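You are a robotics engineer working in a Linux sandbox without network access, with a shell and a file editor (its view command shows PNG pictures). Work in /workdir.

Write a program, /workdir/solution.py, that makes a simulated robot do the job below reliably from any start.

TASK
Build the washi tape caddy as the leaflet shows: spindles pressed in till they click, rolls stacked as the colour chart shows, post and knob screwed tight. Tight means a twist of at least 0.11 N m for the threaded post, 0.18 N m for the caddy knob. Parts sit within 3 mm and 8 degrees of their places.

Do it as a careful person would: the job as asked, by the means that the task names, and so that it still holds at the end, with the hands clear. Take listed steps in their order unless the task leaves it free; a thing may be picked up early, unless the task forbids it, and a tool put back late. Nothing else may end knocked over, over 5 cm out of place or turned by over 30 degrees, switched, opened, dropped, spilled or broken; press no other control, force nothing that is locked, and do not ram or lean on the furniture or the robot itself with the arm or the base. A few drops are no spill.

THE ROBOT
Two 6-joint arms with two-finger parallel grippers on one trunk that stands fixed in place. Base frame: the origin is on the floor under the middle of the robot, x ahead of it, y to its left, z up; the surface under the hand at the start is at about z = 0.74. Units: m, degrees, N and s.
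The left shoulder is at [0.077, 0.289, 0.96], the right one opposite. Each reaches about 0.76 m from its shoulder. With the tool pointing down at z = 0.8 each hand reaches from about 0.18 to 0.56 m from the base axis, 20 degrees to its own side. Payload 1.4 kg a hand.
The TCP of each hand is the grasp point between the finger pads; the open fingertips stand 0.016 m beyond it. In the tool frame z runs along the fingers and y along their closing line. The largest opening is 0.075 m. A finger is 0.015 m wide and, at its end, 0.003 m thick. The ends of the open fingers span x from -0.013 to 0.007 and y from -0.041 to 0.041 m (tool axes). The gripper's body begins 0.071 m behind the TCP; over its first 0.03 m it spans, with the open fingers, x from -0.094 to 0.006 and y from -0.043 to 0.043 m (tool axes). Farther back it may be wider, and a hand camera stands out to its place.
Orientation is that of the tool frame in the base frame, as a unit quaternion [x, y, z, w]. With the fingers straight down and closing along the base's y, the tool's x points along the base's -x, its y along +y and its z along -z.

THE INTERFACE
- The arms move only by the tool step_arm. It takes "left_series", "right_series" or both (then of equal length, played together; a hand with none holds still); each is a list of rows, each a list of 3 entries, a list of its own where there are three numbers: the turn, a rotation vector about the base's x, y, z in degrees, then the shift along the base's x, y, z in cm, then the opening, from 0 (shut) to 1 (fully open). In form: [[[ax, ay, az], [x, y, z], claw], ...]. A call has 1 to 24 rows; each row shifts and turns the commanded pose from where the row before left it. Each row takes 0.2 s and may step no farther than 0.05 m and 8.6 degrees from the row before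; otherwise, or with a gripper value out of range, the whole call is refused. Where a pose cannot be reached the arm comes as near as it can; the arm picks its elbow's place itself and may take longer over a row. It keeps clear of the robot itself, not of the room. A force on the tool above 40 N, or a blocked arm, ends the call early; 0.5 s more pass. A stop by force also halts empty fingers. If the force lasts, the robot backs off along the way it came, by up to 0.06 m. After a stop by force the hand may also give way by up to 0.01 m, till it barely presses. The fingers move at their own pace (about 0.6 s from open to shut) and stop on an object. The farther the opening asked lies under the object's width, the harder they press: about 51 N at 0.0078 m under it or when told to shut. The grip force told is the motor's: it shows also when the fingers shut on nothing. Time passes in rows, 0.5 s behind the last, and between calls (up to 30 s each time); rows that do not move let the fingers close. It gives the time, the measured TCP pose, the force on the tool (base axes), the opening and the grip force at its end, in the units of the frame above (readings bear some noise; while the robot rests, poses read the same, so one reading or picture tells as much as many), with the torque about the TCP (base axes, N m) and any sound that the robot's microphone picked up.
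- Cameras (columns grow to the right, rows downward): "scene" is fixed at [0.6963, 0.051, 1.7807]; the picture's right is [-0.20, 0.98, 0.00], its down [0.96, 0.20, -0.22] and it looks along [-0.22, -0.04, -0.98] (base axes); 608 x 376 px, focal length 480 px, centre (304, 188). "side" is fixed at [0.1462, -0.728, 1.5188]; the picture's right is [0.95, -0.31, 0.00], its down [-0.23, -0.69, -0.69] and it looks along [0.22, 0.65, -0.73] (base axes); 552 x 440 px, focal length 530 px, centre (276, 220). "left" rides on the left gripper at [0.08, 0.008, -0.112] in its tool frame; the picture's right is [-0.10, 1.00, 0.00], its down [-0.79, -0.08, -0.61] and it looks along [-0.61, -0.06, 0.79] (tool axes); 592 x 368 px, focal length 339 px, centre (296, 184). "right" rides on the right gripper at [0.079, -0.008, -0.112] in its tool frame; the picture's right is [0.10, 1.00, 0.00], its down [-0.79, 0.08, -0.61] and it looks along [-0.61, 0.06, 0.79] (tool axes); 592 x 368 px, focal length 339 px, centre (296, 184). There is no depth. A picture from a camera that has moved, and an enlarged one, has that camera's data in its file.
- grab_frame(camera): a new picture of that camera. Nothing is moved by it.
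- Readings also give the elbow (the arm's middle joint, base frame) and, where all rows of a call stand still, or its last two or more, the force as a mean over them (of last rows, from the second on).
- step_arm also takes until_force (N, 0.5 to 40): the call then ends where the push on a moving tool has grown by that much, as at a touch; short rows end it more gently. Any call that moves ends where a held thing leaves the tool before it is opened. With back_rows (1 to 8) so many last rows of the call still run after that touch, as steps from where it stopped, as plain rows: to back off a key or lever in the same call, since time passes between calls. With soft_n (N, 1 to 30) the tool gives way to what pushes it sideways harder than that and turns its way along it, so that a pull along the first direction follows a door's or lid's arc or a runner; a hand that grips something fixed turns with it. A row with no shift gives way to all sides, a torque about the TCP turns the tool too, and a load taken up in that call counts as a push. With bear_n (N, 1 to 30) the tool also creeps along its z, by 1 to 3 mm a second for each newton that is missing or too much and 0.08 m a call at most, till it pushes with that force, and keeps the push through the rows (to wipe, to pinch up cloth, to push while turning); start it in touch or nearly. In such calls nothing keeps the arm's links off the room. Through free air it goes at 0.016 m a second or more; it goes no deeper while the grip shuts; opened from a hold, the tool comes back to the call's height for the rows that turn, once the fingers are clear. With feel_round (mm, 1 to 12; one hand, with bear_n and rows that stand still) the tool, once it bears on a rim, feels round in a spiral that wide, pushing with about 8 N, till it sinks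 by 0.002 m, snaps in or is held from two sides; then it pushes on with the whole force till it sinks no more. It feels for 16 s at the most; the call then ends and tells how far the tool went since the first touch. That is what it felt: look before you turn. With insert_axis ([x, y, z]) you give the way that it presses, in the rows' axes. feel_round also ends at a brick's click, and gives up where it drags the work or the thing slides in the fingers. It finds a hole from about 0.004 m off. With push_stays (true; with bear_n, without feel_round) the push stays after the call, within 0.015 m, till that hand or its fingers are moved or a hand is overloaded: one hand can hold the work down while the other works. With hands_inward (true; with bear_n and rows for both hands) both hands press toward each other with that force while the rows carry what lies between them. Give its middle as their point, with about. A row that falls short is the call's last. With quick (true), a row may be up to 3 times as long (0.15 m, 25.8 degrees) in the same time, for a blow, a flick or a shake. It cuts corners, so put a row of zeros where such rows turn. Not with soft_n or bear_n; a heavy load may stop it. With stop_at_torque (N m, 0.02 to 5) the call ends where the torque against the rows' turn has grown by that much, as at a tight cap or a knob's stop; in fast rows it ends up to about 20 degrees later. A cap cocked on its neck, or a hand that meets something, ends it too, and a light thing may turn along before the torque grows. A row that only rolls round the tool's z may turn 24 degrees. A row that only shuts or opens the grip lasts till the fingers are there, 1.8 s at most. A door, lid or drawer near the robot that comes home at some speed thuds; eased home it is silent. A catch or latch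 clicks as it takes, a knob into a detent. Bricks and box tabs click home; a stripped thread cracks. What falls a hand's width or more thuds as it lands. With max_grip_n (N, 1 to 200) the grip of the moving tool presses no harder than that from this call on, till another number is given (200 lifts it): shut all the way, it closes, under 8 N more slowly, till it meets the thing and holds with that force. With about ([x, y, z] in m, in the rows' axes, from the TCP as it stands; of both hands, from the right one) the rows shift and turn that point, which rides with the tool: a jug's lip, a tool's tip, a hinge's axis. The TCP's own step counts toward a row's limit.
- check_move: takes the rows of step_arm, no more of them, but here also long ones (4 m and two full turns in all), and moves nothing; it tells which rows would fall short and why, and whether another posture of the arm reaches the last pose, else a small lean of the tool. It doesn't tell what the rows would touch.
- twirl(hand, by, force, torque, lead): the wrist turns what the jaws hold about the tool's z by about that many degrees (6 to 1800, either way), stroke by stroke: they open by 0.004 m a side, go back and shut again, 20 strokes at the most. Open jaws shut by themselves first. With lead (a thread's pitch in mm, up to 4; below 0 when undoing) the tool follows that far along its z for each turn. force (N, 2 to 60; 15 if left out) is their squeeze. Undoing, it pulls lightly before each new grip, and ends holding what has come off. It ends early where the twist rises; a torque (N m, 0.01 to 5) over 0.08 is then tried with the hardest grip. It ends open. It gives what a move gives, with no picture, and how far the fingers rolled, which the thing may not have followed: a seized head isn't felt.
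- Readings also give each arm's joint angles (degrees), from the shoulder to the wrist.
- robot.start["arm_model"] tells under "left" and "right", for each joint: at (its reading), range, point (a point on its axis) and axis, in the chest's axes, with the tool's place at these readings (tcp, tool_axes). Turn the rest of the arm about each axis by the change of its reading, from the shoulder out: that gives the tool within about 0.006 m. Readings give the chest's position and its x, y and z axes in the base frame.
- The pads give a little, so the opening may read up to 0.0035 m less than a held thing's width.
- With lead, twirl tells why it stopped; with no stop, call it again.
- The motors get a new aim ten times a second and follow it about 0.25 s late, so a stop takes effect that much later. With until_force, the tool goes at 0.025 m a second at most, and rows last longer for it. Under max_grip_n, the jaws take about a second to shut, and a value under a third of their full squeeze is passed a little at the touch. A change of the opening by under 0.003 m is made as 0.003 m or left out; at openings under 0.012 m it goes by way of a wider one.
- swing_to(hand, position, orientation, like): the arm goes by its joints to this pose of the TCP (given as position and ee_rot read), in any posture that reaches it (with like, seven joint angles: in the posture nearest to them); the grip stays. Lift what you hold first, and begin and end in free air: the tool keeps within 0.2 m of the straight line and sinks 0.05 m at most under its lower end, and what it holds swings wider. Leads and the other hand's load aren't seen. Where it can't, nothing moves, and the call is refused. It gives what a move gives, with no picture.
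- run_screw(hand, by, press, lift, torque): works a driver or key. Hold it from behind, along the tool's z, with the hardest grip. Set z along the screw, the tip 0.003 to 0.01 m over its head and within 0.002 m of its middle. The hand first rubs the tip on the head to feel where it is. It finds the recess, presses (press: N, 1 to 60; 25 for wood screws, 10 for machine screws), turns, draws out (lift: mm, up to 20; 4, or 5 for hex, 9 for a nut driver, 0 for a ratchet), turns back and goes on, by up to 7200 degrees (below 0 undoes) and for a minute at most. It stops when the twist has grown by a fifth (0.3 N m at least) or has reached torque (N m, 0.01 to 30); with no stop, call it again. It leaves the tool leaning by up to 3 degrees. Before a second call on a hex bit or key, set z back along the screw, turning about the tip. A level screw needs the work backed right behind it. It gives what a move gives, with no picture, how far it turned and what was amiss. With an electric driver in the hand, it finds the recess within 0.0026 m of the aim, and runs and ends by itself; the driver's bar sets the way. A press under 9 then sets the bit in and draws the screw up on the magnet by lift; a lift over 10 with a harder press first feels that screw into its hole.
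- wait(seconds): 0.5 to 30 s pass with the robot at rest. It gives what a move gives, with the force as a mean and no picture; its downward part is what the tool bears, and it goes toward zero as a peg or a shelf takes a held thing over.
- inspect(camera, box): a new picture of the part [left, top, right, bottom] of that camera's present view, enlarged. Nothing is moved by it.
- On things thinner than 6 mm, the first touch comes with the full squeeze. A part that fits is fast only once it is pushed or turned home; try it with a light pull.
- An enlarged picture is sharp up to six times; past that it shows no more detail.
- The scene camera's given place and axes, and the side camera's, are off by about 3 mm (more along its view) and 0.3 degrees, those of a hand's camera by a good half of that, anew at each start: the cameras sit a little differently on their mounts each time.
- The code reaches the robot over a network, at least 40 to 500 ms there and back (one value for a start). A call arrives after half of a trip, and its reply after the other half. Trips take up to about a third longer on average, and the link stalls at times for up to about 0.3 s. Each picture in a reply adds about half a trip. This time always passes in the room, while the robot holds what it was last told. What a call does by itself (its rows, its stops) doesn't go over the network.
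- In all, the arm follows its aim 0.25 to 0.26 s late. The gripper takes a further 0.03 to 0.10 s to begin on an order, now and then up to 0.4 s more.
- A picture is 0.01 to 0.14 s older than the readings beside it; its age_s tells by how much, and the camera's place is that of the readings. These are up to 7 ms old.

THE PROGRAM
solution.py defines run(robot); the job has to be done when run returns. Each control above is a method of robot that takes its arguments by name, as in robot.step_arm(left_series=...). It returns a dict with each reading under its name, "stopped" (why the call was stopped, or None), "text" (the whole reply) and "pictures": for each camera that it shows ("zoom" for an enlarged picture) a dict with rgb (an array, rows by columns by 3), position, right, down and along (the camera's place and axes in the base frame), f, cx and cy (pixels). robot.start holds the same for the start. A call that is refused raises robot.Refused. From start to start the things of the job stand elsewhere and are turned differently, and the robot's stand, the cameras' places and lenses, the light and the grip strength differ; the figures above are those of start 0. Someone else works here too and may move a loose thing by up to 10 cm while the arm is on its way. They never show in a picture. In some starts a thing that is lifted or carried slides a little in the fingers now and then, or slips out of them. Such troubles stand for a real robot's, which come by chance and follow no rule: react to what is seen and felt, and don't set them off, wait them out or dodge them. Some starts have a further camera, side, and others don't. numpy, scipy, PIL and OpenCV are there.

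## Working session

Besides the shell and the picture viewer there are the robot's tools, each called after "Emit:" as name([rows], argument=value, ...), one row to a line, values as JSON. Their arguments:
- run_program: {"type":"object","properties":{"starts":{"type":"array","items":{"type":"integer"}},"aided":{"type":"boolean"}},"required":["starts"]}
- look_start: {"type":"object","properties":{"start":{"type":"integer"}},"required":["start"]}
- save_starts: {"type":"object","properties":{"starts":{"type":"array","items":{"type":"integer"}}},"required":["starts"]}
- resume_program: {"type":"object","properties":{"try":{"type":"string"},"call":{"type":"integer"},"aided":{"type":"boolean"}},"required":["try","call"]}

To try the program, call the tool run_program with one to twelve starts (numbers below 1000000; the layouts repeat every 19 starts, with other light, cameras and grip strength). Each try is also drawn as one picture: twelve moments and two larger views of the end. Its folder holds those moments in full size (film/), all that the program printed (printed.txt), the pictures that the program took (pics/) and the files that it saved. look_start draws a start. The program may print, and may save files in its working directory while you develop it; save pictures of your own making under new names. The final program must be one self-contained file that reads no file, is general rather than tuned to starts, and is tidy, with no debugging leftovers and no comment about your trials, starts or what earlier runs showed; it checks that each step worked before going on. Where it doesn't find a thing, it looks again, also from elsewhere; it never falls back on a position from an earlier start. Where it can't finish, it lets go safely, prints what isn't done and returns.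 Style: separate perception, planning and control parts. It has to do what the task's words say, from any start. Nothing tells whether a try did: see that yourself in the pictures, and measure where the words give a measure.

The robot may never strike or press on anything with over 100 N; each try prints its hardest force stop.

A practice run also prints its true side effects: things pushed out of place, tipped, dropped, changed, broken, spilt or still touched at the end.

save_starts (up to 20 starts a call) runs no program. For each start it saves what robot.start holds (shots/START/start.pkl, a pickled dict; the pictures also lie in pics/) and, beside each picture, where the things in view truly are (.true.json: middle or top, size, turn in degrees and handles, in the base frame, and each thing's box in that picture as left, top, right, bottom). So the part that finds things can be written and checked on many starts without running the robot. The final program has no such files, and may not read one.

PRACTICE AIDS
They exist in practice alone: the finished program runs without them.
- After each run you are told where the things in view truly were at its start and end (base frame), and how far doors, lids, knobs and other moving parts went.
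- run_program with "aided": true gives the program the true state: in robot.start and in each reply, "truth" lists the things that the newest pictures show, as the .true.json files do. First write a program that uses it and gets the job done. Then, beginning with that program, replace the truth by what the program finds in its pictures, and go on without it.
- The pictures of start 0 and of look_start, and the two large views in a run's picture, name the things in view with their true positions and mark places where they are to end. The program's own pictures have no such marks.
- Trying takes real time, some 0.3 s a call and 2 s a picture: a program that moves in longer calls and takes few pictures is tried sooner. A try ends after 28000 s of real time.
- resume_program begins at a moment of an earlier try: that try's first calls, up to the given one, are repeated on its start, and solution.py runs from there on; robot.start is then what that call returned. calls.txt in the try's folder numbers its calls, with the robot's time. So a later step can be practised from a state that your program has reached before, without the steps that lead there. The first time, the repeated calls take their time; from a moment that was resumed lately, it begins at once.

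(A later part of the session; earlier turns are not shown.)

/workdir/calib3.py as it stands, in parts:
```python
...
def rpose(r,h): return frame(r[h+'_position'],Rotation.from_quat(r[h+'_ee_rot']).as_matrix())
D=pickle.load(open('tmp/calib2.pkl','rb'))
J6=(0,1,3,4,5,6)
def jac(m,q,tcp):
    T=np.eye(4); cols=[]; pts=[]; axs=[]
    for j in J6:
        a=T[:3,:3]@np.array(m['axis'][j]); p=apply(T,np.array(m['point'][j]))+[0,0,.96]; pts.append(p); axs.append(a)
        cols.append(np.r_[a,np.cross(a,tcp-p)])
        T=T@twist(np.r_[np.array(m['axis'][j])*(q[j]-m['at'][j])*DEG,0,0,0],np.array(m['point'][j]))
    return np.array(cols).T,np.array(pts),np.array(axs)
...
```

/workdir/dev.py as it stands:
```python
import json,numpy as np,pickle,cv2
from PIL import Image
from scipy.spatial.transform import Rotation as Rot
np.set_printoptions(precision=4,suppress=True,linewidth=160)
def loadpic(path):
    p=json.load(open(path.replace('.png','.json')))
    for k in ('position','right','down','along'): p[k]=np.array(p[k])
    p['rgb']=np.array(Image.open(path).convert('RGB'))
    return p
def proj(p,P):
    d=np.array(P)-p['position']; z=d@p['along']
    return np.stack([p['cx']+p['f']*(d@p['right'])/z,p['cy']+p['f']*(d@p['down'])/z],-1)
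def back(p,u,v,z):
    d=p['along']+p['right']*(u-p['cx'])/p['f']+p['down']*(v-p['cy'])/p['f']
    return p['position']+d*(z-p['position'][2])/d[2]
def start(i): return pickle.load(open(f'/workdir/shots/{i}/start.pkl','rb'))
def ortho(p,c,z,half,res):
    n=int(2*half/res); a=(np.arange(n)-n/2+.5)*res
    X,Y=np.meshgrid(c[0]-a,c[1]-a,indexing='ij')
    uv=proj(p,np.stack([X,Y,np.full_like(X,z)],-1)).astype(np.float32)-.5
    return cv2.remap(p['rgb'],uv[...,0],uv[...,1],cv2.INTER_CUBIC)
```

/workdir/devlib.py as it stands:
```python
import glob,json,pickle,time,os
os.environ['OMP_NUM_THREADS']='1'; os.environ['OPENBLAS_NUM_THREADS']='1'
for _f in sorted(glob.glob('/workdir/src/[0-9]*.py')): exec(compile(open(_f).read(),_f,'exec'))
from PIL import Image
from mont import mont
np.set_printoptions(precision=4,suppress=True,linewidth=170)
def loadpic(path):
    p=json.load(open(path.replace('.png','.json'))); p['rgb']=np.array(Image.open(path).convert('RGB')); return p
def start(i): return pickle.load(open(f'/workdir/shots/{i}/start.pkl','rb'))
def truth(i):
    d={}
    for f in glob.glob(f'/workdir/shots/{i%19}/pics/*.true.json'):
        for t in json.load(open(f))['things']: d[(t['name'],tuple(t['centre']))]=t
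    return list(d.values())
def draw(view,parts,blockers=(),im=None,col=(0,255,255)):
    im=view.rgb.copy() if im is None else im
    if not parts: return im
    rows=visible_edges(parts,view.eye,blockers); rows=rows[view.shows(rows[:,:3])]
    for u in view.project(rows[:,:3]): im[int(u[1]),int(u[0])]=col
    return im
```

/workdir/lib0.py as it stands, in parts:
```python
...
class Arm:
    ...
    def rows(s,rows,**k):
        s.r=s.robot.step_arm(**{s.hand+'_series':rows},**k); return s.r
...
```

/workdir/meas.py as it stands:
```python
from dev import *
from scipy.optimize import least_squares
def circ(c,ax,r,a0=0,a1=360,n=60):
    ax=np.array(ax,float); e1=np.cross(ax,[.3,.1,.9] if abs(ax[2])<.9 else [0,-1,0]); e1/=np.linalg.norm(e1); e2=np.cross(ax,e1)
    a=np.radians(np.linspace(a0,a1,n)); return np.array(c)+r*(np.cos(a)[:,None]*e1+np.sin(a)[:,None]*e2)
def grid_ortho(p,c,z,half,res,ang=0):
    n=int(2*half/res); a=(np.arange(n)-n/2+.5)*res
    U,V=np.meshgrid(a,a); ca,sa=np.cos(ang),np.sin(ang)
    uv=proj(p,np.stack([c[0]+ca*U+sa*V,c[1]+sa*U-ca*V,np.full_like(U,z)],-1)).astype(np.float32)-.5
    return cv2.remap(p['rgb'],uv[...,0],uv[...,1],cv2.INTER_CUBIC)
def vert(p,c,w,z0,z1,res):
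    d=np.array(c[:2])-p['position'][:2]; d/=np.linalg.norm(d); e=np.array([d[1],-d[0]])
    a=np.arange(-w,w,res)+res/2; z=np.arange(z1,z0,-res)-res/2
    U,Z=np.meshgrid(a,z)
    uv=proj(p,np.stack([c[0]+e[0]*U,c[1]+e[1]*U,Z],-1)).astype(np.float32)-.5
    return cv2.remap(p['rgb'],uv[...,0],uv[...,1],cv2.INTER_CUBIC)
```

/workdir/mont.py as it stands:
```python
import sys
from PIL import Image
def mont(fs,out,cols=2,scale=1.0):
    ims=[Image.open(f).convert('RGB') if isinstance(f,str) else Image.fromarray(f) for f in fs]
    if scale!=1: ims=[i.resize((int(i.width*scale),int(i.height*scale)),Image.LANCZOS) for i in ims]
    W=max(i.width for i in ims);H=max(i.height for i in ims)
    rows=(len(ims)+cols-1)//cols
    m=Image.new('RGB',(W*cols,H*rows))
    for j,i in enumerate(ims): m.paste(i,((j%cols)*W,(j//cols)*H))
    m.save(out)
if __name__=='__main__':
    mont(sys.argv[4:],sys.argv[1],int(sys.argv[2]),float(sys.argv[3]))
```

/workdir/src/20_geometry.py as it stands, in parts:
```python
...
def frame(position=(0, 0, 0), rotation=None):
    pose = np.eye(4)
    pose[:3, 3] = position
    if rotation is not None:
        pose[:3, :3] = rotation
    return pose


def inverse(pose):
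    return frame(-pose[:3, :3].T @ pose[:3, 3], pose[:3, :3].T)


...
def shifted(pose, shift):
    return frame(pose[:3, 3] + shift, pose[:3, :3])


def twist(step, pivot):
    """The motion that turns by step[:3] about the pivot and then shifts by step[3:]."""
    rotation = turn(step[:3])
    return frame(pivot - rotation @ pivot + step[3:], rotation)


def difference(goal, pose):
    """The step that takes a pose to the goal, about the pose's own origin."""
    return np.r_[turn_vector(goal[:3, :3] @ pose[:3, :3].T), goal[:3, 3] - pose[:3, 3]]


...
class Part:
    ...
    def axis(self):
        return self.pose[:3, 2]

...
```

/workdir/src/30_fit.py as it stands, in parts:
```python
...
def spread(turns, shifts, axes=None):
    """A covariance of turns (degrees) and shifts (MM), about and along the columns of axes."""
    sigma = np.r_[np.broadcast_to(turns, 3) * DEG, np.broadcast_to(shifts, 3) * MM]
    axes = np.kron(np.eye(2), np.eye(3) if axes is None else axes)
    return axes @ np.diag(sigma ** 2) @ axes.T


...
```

```bash
cd /workdir; cat > calib4.py <<'E'
exec(open('calib3.py').read().split('for s in D:')[0])
from scipy.optimize import least_squares
def fk(m,q,dq):
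    T=np.eye(4)
    for k,j in enumerate(J6):
        T=T@twist(np.r_[np.array(m['axis'][j])*(q[j]+dq[k]-m['at'][j])*DEG,0,0,0],np.array(m['point'][j]))
    u,_,v=np.linalg.svd(np.array(m['tool_axes']).T)
    return shifted(T@frame(m['tcp'],u@v),[0,0,.96])
for s in D:
    am,res=D[s]
    for h in HANDS:
        G=[x for x in res if x[0]==h and x[3]>.58]; m=am[h]; rows=[]
        for _,r,true,sup,cov in G:
            t=rpose(r,h); q=r[h+'_joint angles']; J,pts,axs=jac(m,q,t[:3,3])
            com=[(pts[1]+pts[2])/2,(pts[2]+pts[3])/2,pts[4],pts[5]+t[:3,2]*.03]; mass=[1.5,1.0,.4,.7]; first=[1,2,4,5]
            g=np.array([sum(axs[j]@np.cross(c-pts[j],-Z*9.8*mm) for c,mm,f in zip(com,mass,first) if f>=j) for j in range(6)])
            g[5]=axs[5]@np.cross(t[:3,0]*.01,-Z*9.8*.7)
            rows.append((true,q,inverse(fk(m,q,np.zeros(6)))@t,g,np.array(q)[list(J6)]-np.array([20,30,85,60,90,0]),np.linalg.cholesky(np.linalg.inv(cov*0+spread(.2,.7))).T))
        print(s,h,len(G))
        for use in([],['world'],['grav'],['gain'],['sign'],['grav','gain','world']):
            def f(x,raw=False):
                e=[]
                for true,q,corr,g,dq,L in rows:
                    d=x[:6]+('grav' in use)*x[12:18]*g+('gain' in use)*x[18:24]*dq/50+('sign' in use)*x[12:18]*np.tanh(g/.05)
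                    T=fk(m,q,d)@corr@twist(x[6:12]*sc,np.zeros(3))
                    if 'world' in use: T=twist(x[24:30]*sc,np.array([.06,0,.96]))@T
                    e.append(difference(true,T)/sc if raw else L@difference(true,T))
                return np.array(e) if raw else np.concatenate(e+[x/np.r_[[4]*6,[.3]*3,[2]*3,[1]*12,[1]*3,[3]*3]])
            x=least_squares(f,np.zeros(30),loss='soft_l1').x
            print('  ',use,np.sqrt((f(x,True)**2).mean(0)).round(2),x[:12].round(1) if not use else np.concatenate([x[{'world':slice(24,30),'grav':slice(12,18),'sign':slice(12,18),'gain':slice(18,24)}[u]] for u in use]).round(1))
E
python3 calib4.py
```

```text
0 left 18
   [] [0.22 0.35 0.15 2.36 3.4  3.18] [-0.9  3.6 -4.4  6.8  2.3 -0.8  0.2  0.1 -0.  -6.3  1.   1.2]
   ['world'] [0.1  0.2  0.13 2.77 2.14 0.83] [ 0.8 -0.2 -2.8  2.4  0.9 -2. ]
   ['grav'] [0.4  0.28 0.18 2.3  3.1  1.8 ] [-0.  -0.2  0.1  1.  -1.1 -0. ]
   ['gain'] [0.37 0.29 0.32 2.1  2.4  1.85] [-1.1 -0.3  0.8  0.3  0.1 -0.2]
   ['sign'] [0.3  0.32 0.18 2.35 3.18 3.17] [ 0.   0.2 -0.2  0.2 -0.2 -0.1]
   ['grav', 'gain', 'world'] [0.12 0.18 0.14 2.49 1.86 0.7 ] [-0.  -0.2  0.5  0.3 -0.  -0.1 -0.4  0.7 -0.1  0.  -0.2 -0.2  0.8 -0.1 -2.6  2.4  2.5 -0.8]
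0 right 24
   [] [0.2  0.23 0.17 1.67 1.51 2.37] [ 0.4 -1.6  2.3 -2.   1.   6.  -0.  -0.1 -0.   0.7  1.4  0.1]
   ['world'] [0.12 0.18 0.18 0.61 0.75 0.75] [-0.3 -0.8 -1.  -1.5 -2.9 -2.7]
   ['grav'] [0.29 0.39 0.16 1.18 1.31 1.41] [ 0.   0.1 -0.5  0.3  1.9  0.1]
   ['gain'] [0.22 0.32 0.23 0.89 0.99 1.67] [ 0.8  0.3 -0.6 -0.6 -0.1  0. ]
   ['sign'] [0.27 0.25 0.17 1.34 1.36 2.37] [ 0.  -0.1  0.1 -0.2  0.2  0.1]
   ['grav', 'gain', 'world'] [0.1  0.14 0.16 0.52 0.75 0.59] [ 0.   0.3 -0.3  0.5  0.2 -0.   0.1 -1.4  0.1  0.  -0.5 -0.  -0.1 -1.4 -1.  -1.5 -2.9 -0.7]
18 left 24
   [] [0.17 0.16 0.17 1.19 0.68 1.12] [ 0.5  0.3  0.4 -0.5  1.7 -0.7  0.   0.1  0.  -0.2 -0.5 -2.4]
   ['world'] [0.08 0.1  0.15 0.92 0.68 0.4 ] [ 0.4 -0.7  0.2 -0.4 -1.  -1.8]
   ['grav'] [0.17 0.13 0.17 1.15 0.68 1.14] [ 0.   0.   0.1  0.2  0.2 -0.1]
   ['gain'] [0.17 0.13 0.17 1.04 0.69 1.17] [-0.   0.6  0.4  0.2 -0.1 -0. ]
   ['sign'] [0.17 0.16 0.16 1.19 0.68 1.12] [-0.   0.   0.  -0.1  0.  -0.2]
   ['grav', 'gain', 'world'] [0.06 0.08 0.12 0.78 0.64 0.37] [-0.   0.1 -0.2  0.8  0.1 -0.   0.1 -0.1  0.4  0.4 -0.4 -0.1  0.  -1.   0.2 -0.3 -1.4 -1.2]
18 right 18
   [] [0.31 0.36 0.19 1.43 1.78 1.16] [ 1.5 -0.6  1.3 -2.1  1.4 -1.   0.1  0.2  0.  -2.6 -0.4 -0.6]
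   ['world'] [0.13 0.16 0.16 0.94 0.55 0.45] [-0.5 -0.5 -1.5 -1.7  4.1 -4.1]
   ['grav'] [0.41 0.28 0.19 1.26 1.73 0.87] [-0.   0.1  0.1  0.2  1.7  0. ]
   ['gain'] [0.4  0.28 0.2  1.32 1.56 0.87] [ 0.2  0.4 -0.1 -0.1 -0.7 -0. ]
   ['sign'] [0.36 0.32 0.2  1.32 1.71 1.16] [-0.  -0.   0.1  0.1  0.2  0. ]
   ['grav', 'gain', 'world'] [0.1  0.16 0.17 0.92 0.53 0.41] [-0.   0.   0.1  0.3  0.1 -0.   0.3  0.2  0.1  0.2 -0.3 -0.  -0.4 -0.8 -1.4 -1.7  4.3 -1.4]
9 left 24
   [] [0.1  0.16 0.13 0.71 0.74 0.9 ] [ 0.1 -0.2  0.7 -0.4  0.2  1.9 -0.1 -0.1 -0.   2.8 -0.2 -5.4]
   ['world'] [0.08 0.12 0.12 0.52 0.71 0.36] [ 0.4 -0.   0.3 -0.6  1.8 -1.8]
   ['grav'] [0.13 0.12 0.14 0.58 0.7  0.5 ] [-0.   0.1 -0.2  0.4  1.4 -0.1]
   ['gain'] [0.13 0.12 0.14 0.56 0.69 0.56] [ 0.1  0.3 -0.2 -0.3 -0.5  0. ]
   ['sign'] [0.12 0.12 0.13 0.64 0.73 0.92] [-0.  -0.   0.   0.1  0.2 -0.2]
   ['grav', 'gain', 'world'] [0.07 0.1  0.12 0.52 0.67 0.34] [ 0.   0.1  0.1  0.3  0.3 -0.1 -0.1 -0.2  0.1 -0.  -0.4  0.  -0.  -0.5  0.3 -0.5  1.4 -0.8]
9 right 24
   [] [0.31 0.51 0.25 2.72 3.06 5.06] [ 0.7 -3.2  4.6 -5.3 -1.4  6.4  0.2 -0.1  0.   0.4 -0.  -3.2]
   ['world'] [0.15 0.13 0.16 0.73 0.44 0.49] [-0.8 -0.9 -3.1 -2.7 -7.6 -0.2]
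   ['grav'] [0.72 0.42 0.24 2.01 2.82 1.53] [-0.   0.5 -1.3  1.3  3.9  0.4]
   ['gain'] [0.6  0.4  0.49 1.32 1.66 1.81] [ 1.6  2.  -0.9 -1.2 -0.7  0.1]
   ['sign'] [0.54 0.38 0.23 1.9  2.83 5.19] [ 0.  -0.2  0.2 -0.5  0.5  0.7]
   ['grav', 'gain', 'world'] [0.14 0.13 0.16 0.7  0.47 0.45] [ 0.  -0.  -0.3  0.5  0.1  0.   0.  -0.  -0.2 -0.  -0.2  0.  -0.7 -1.  -3.1 -2.7 -7.   0. ]
```

```bash
cd /workdir
python3 - <<'E'
from meas import *
from mont import mont
def ticks(im,step):
    im=im.copy()
    for x in range(0,im.shape[1],step): im[:6 if x%(5*step) else 14,x]=(255,0,0)
    for y in range(0,im.shape[0],step): im[y,:6 if y%(5*step) else 14]=(255,0,0)
    return im
P=pickle.load(open('runs/007_start13/pics.pkl','rb'))
a=ticks(grid_ortho(P['chart','scene'],[.439-.13,.0235],.749,.1,.00033333,-np.pi/2),30)
s=start(13)['pictures']
b=ticks(grid_ortho(s['scene'],[.439,.0235],.749,.45,.0015,-np.pi/2),20)
mont([a,b],'tmp/a.png',2)
def tri(p,u,q,v):
    A=[];B=[]
    for c,w in((p,u),(q,v)):
        d=c['along']+c['right']*(w[0]-c['cx'])/c['f']+c['down']*(w[1]-c['cy'])/c['f']; d/=np.linalg.norm(d); M=np.eye(3)-np.outer(d,d); A.append(M);B.append(M@c['position'])
    return np.linalg.lstsq(np.vstack(A),np.concatenate(B),rcond=None)[0]
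s8=start(8)['pictures']
print('leaflet',tri(s8['scene'],(66,468-376),s8['side'],(348,52)),tri(s8['scene'],(137,569-376),s8['side'],(293,146)),tri(s8['scene'],(290,471-376),s8['side'],(386,262)))
print('bench',tri(start(12)['pictures']['scene'],(123,126),start(9)['pictures']['scene'],(721-608,672-376)),tri(start(12)['pictures']['scene'],(123,126),start(5)['pictures']['scene'],(681-608,968-752)))
print(tri(start(1)['pictures']['scene'],(718-608,248),start(4)['pictures']['scene'],(148,1040-752)))
E
```

```text
leaflet [0.8855 0.1714 1.0139] [0.758  0.193  0.7331] [ 0.745  -0.2441  0.7501]
bench [ 0.1888 -0.4387  0.8556] [ 0.1628 -0.4598  0.8024]
[ 0.1723 -0.4301  0.9207]
```

View /workdir/tmp/a.png

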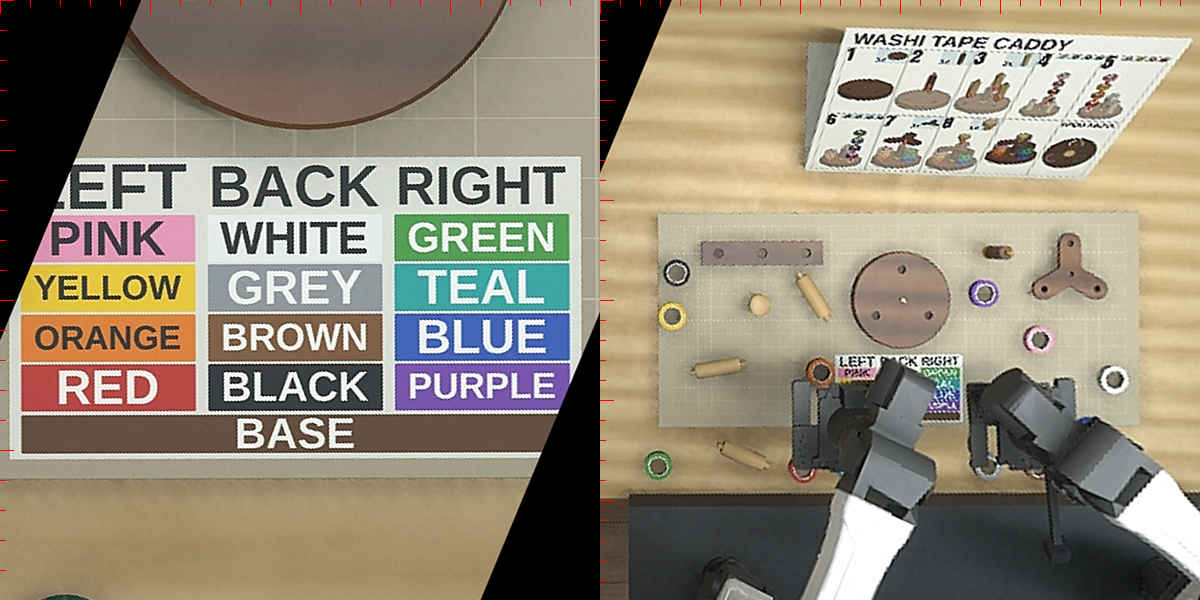

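```bash
cd /workdir && ls && cat build.sh && wc -l src/* && cat src/10_head.py src/20_geometry.py
```

```text
build.sh
calib1.py
calib2.py
calib3.py
calib4.py
dev.py
devlib.py
e2.py
e3.py
e4.py
lib0.py
meas.py
measure2.py
mont.py
pics
runs
shots
solution.py
src
start0
tmp
#!/bin/bash
cd /workdir; cat src/[0-9]*.py "$@" > solution.py
   23 src/10_head.py
  316 src/20_geometry.py
  185 src/30_fit.py
  524 total
"""Builds the washi tape caddy: post, spindles, rolls, plate and knob.

The file has four parts. GEOMETRY holds the shapes of the parts and of the gripper.
PERCEPTION finds those shapes in pictures. PLANNING chooses grasps and ways.
CONTROL moves the arms, and checks each step of the leaflet before it goes on.
Poses are 4 x 4 matrices, lengths are in metres unless they are marked MM.
"""
import itertools

import cv2
import numpy as np
from scipy.optimize import linear_sum_assignment
from scipy.spatial import ConvexHull
from scipy.spatial.transform import Rotation

cv2.setNumThreads(1)

MM = 0.001
DEG = np.pi / 180
X, Y, Z = np.eye(3)
HANDS = ("left", "right")


# ======================================================================================
# GEOMETRY
# ======================================================================================

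def unit(v):
    return v / np.maximum(np.linalg.norm(v, axis=-1, keepdims=True), 1e-12)


def length(v):
    return float(np.linalg.norm(v))


def turn(vector):
    """The rotation matrix of a rotation vector."""
    return cv2.Rodrigues(np.asarray(vector, float))[0]


def turn_vector(matrix):
    return Rotation.from_matrix(matrix).as_rotvec()


def turn_onto(a, b):
    """The smallest rotation that takes the direction a to the direction b."""
    axis = np.cross(a, b)
    if length(axis) < 1e-9:
        axis = np.cross(a, X if abs(a[0]) < 0.9 else Y)
    return turn(unit(axis) * angle_between(a, b))


def angle_between(a, b):
    return float(np.arctan2(length(np.cross(a, b)), a @ b))


def bearing(v):
    return float(np.arctan2(v[1], v[0]))


def heading(angle):
    return np.array([np.cos(angle), np.sin(angle), 0.0])


def wrap(angle, period=2 * np.pi):
    return (angle + period / 2) % period - period / 2


def frame(position=(0, 0, 0), rotation=None):
    pose = np.eye(4)
    pose[:3, 3] = position
    if rotation is not None:
        pose[:3, :3] = rotation
    return pose


def inverse(pose):
    return frame(-pose[:3, :3].T @ pose[:3, 3], pose[:3, :3].T)


def apply(pose, points):
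    return np.asarray(points) @ pose[:3, :3].T + pose[:3, 3]


def shifted(pose, shift):
    return frame(pose[:3, 3] + shift, pose[:3, :3])


def twist(step, pivot):
    """The motion that turns by step[:3] about the pivot and then shifts by step[3:]."""
    rotation = turn(step[:3])
    return frame(pivot - rotation @ pivot + step[3:], rotation)


def difference(goal, pose):
    """The step that takes a pose to the goal, about the pose's own origin."""
    return np.r_[turn_vector(goal[:3, :3] @ pose[:3, :3].T), goal[:3, 3] - pose[:3, 3]]


def stepped(pose, step):
    return twist(step, pose[:3, 3]) @ pose


def around(angles):
    return np.stack([np.cos(angles), np.sin(angles), np.zeros_like(angles)], -1)


def edge_rows(points, tangents, outward, polarity=0):
    """Edge points as rows: place, direction, outer side, and +1 if that side is the brighter."""
    rows = np.empty((len(points), 10))
    rows[:, 0:3], rows[:, 3:6], rows[:, 6:9], rows[:, 9] = points, tangents, outward, polarity
    return rows


def circle_rows(centre, radius, spacing, polarity=0, start=0.0, sweep=2 * np.pi):
    count = max(int(radius * sweep / spacing), int(16 * sweep / (2 * np.pi)))
    radial = around(start + (np.arange(count) + 0.5) * sweep / count)
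    return edge_rows(centre + radius * radial, np.cross(Z, radial), radial, polarity)


def line_rows(start, end, outward, spacing, polarity=0):
    count = max(int(length(end - start) / spacing), 1)
    share = (np.arange(count)[:, None] + 0.5) / count
    return edge_rows(start + share * (end - start), unit(end - start), outward, polarity)


class Shape:
    """A rigid part: the edges that a camera sees of it, and upright cylinders that fill it."""

    cylinders = np.zeros((0, 5))  # x, y, radius, bottom, top

    @property
    def middle(self):
        return Z * (self.cylinders[:, 3].min() + self.cylinders[:, 4].max()) / 2

    @property
    def extent(self):
        """The radius of a ball round the middle that holds the whole part."""
        x, y, radius, bottom, top = self.cylinders.T
        height = np.maximum(abs(bottom - self.middle[2]), abs(top - self.middle[2]))
        return float(np.hypot(np.hypot(x, y) + radius, height).max())

    def hides(self, points, eye):
        """Which points lie behind this part for an eye; all in the part's frame."""
        x, y, radius, bottom, top = self.cylinders.T[:, :, None]
        slack = 0.4 * MM
        ray = eye - points
        px, py = points[:, 0] - x, points[:, 1] - y
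        a = ray[:, 0] ** 2 + ray[:, 1] ** 2 + 1e-12
        b = px * ray[:, 0] + py * ray[:, 1]
        square = b * b - a * (px * px + py * py - (radius - slack) ** 2)
        root = np.sqrt(np.maximum(square, 0))
        rise = np.where(abs(ray[:, 2]) < 1e-9, 1e-9, ray[:, 2])
        low, high = (bottom + slack - points[:, 2]) / rise, (top - slack - points[:, 2]) / rise
        enter = np.maximum(np.maximum((-b - root) / a, np.minimum(low, high)), 0)
        leave = np.minimum(np.minimum((-b + root) / a, np.maximum(low, high)), 1)
        return ((square > 0) & (enter < leave)).any(0)

    def gap(self, points):
        """The distance of points from the part, below zero inside it."""
        x, y, radius, bottom, top = self.cylinders.T[:, :, None]
        out = np.hypot(points[:, 0] - x, points[:, 1] - y) - radius
        over = np.maximum(bottom - points[:, 2], points[:, 2] - top)
        inside = np.minimum(np.maximum(out, over), 0)
        return (np.hypot(np.maximum(out, 0), np.maximum(over, 0)) + inside).min(0)


class Turned(Shape):
    """A part that is round about its z.

    The profile lists (radius, height, mark) in MM, from the bottom outwards and upwards.
    A corner marked "smooth" or "hollow" shows only against the background or not at all;
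    a number marks a sharp one, and tells which side is brighter (0: either).
    """

    def __init__(self, name, profile, spacing, holes=()):
        self.name, self.spacing = name, spacing * MM
        self.corners = np.array([corner[:2] for corner in profile]) * MM
        self.marks = [corner[2] for corner in profile]
        slope = unit(np.diff(self.corners, axis=0))
        self.normals = np.c_[slope[:, 1], -slope[:, 0]]
        self.holes = [circle_rows(centre, radius, 1.2 * MM, 1) for centre, radius in holes]
        self.rings = [circle_rows(Z * height, radius, self.spacing * min(1, radius / (8 * MM)))
                      if radius > 0 else None for radius, height in self.corners]
        cylinders = []
        for (r0, z0), (r1, z1) in zip(self.corners, self.corners[1:]):
            if z1 > z0:
                cuts = np.linspace(0, 1, 2 + int(abs(r1 - r0) / (2.5 * MM)))
                radii, heights = r0 + cuts * (r1 - r0), z0 + cuts * (z1 - z0)
                for radius, low, high in zip(np.minimum(radii[1:], radii[:-1]), heights, heights[1:]):
                    if cylinders and cylinders[-1][2] == radius:
                        cylinders[-1][4] = high
                    else:
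                        cylinders.append([0, 0, radius, low, high])
        self.cylinders = np.array(cylinders)

    def edges(self, eye):
        rows = list(self.holes) if self.holes and eye[2] > 0 else []
        for k, (ring, mark) in enumerate(zip(self.rings, self.marks)):
            if ring is None or mark == "hollow":
                continue
            ring, sight = ring.copy(), eye - ring[:, :3]
            sides = [ring[:, 6:9] * normal[0] + Z * normal[1] for normal in self.normals[k - 1:k + 1]]
            below, above = ((side * sight).sum(1) > 0 for side in sides)
            if mark in (0, "smooth"):
                ring[:, 6:9] = sides[0] + sides[1]
            else:
                ring[:, 9] = mark
            rows.append(ring[below != above if mark == "smooth" else below | above])
        distance, towards = np.hypot(eye[0], eye[1]), bearing(eye)
        for (r0, z0), (r1, z1) in zip(self.corners, self.corners[1:]):
            if z1 - z0 > 1.4 * MM:
                cosine = (r0 + (r1 - r0) / (z1 - z0) * (eye[2] - z0)) / max(distance, 1e-9)
                if abs(cosine) < 1:
                    for side in (-1, 1):
                        radial = heading(towards + side * np.arccos(cosine))
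                        rows.append(line_rows(radial * r0 + Z * z0, radial * r1 + Z * z1, radial,
                                              min(self.spacing, 1.5 * MM)))
        return np.concatenate(rows)


class Star(Shape):
    """The three-armed plate; its origin is the middle of its lower face."""

    name = "plate"
    half_width, thickness = 16 * MM, 8 * MM

    def __init__(self):
        rim, self.holes, cylinders = [], [circle_rows(np.zeros(3), 3.85 * MM, 1.0 * MM, 1)], []
        for k in range(3):
            along, across = heading(k * 120 * DEG), heading((k * 120 + 90) * DEG)
            tip = along * SOCKET_RADIUS
            rim.append(circle_rows(tip, self.half_width, 2.5 * MM, 0, (k * 120 - 90) * DEG, np.pi))
            for side in (across, -across):
                offset = side * self.half_width
                rim.append(line_rows(along * 11 * MM + offset, tip + offset, side, 2.5 * MM))
            self.holes.append(circle_rows(tip, 4.75 * MM, 1.2 * MM, 1))
            cylinders += [[*(tip * share)[:2], self.half_width, 0, self.thickness]
                          for share in (0.2, 0.46, 0.73, 1)]
        self.rim, self.holes = np.concatenate(rim), np.concatenate(self.holes)
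        self.cylinders = np.array(cylinders)

    def edges(self, eye):
        near, far = (self.thickness, 0.0) if eye[2] > self.thickness / 2 else (0.0, self.thickness)
        face = np.concatenate([self.rim, self.holes])
        foot = self.rim[((eye - self.rim[:, :3]) * self.rim[:, 6:9]).sum(1) > 0]
        face[:, 2], foot[:, 2] = near, far
        return np.concatenate([face, foot])


SOCKET_RADIUS = 45 * MM
SOCKETS = {"back": 0.0, "left": 120 * DEG, "right": -120 * DEG}
BASE_HEIGHT, MAT_HEIGHT = 17.5 * MM, 9 * MM
STUD_HEIGHT, POST_HEIGHT, PEG_LENGTH, ROLL_HEIGHT = 9.5 * MM, 66 * MM, 10 * MM, 15 * MM

BASE = Turned("base", [(0, -17.5, 0), (72, -17.5, 0), (72, -2, "smooth"), (70, 0, "smooth"),
                       (3, 0, "hollow"), (3, 8, "hollow"), (2, 9.5, "hollow"), (0, 9.5, 0)], 4,
              holes=[(heading(angle) * SOCKET_RADIUS, 6.1 * MM) for angle in SOCKETS.values()])
POST = Turned("post", [(0, 0, 0), (10, 0, 0), (10, 11, 0), (10, 66, 0), (2.9, 66, "hollow"),
                       (2.9, 80.5, "hollow"), (2, 82, "smooth"), (0, 82, 0)], 1.5)
SPINDLE = Turned("spindle", [(0, -10, 0), (4.9, -10, "smooth"), (5.9, -9, "smooth"), (5.9, 0, "hollow"),
                             (11.5, 0, 0), (11.5, 63, "smooth"), (9.5, 66, "smooth"), (4, 66, "hollow"),
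                             (4, 72, "smooth"), (2.8, 74, "smooth"), (0, 74, 0)], 1.5)
ROLL = Turned("roll", [(0, 0, 0), (20, 0, 0), (20, 15, 0), (13.25, 15, 1), (0, 15, 0)], 2)
KNOB = Turned("knob", [(0, 0, 0), (9, 0, 0), (9, 11, 0), (16, 17.5, "smooth"), (16, 29, "smooth"),
                       (14.5, 32, "smooth"), (8, 35, "smooth"), (0, 35.5, 0)], 1.5)
PLATE = Star()


class Part:
    """One thing on the table: a shape at a pose."""

    def __init__(self, shape, pose, colour=None):
        self.shape, self.pose, self.colour = shape, pose, colour

    @property
    def name(self):
        return f"{self.colour} {self.shape.name}" if self.colour else self.shape.name

    @property
    def middle(self):
        return apply(self.pose, self.shape.middle)

    @property
    def axis(self):
        return self.pose[:3, 2]

    def at(self, pose):
        return Part(self.shape, pose, self.colour)

    def hides(self, points, eye):
        sight = unit(points - eye)
        near = np.linalg.norm(np.cross(self.middle - eye, sight), axis=1) < self.shape.extent
        hidden = np.zeros(len(points), bool)
        if near.any():
            local = inverse(self.pose)
            hidden[near] = self.shape.hides(apply(local, points[near]), apply(local, eye))
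        return hidden

    def gap(self, points):
        return self.shape.gap(apply(inverse(self.pose), points))


class Gripper:
    """The gripper at a pose and an opening, as far as it blocks a view or may touch things."""

    # Cuts through a finger in MM: tool z, rear x, front x, thickness.
    CUTS = np.array([(16, -7, 7, 3), (0, -20, 7, 6), (-20, -38, 7, 11), (-37, -60, 7, 17),
                     (-52, -94, 7, 23), (-71, -94, 7, 23)]) * MM
    FULL_OPENING = 75 * MM

    def __init__(self, pose, opening):
        self.pose, self.opening = pose, opening

    @staticmethod
    def hull(cuts):
        corners = [(x, y, z) for z, rear, front, thickness in cuts
                   for x in (rear, front) for y in (0, thickness)]
        return np.unique(ConvexHull(corners).equations.round(9), axis=0)

    def hides(self, points, eye):
        local = inverse(self.pose)
        points, eye = apply(local, points), apply(local, eye)
        share = (-0.058 - eye[2]) / np.maximum(points[:, 2] - eye[2], 1e-9)
        hidden = eye[0] + share * (points[:, 0] - eye[0]) < 0.008
        for side, planes in itertools.product((-1, 1), FINGER_HULLS):
            start, end = (p * [1, side, 1] - Y * self.opening / 2 for p in (eye, points))
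            margin = np.where(planes[:, 1] < -0.99, 1.0 * MM, 2.5 * MM)
            height = planes[:, :3] @ start + planes[:, 3] - margin
            slope = (end - start) @ planes[:, :3].T
            cross = -height / np.where(abs(slope) < 1e-12, 1e-12, slope)
            enter = np.where(slope < 0, cross, 0).max(1)
            hidden |= enter < np.minimum(np.where(slope >= 0, cross, 1).min(1), 1)
        return hidden


FINGER_HULLS = [Gripper.hull(Gripper.CUTS[:3]), Gripper.hull(Gripper.CUTS[2:])]
```

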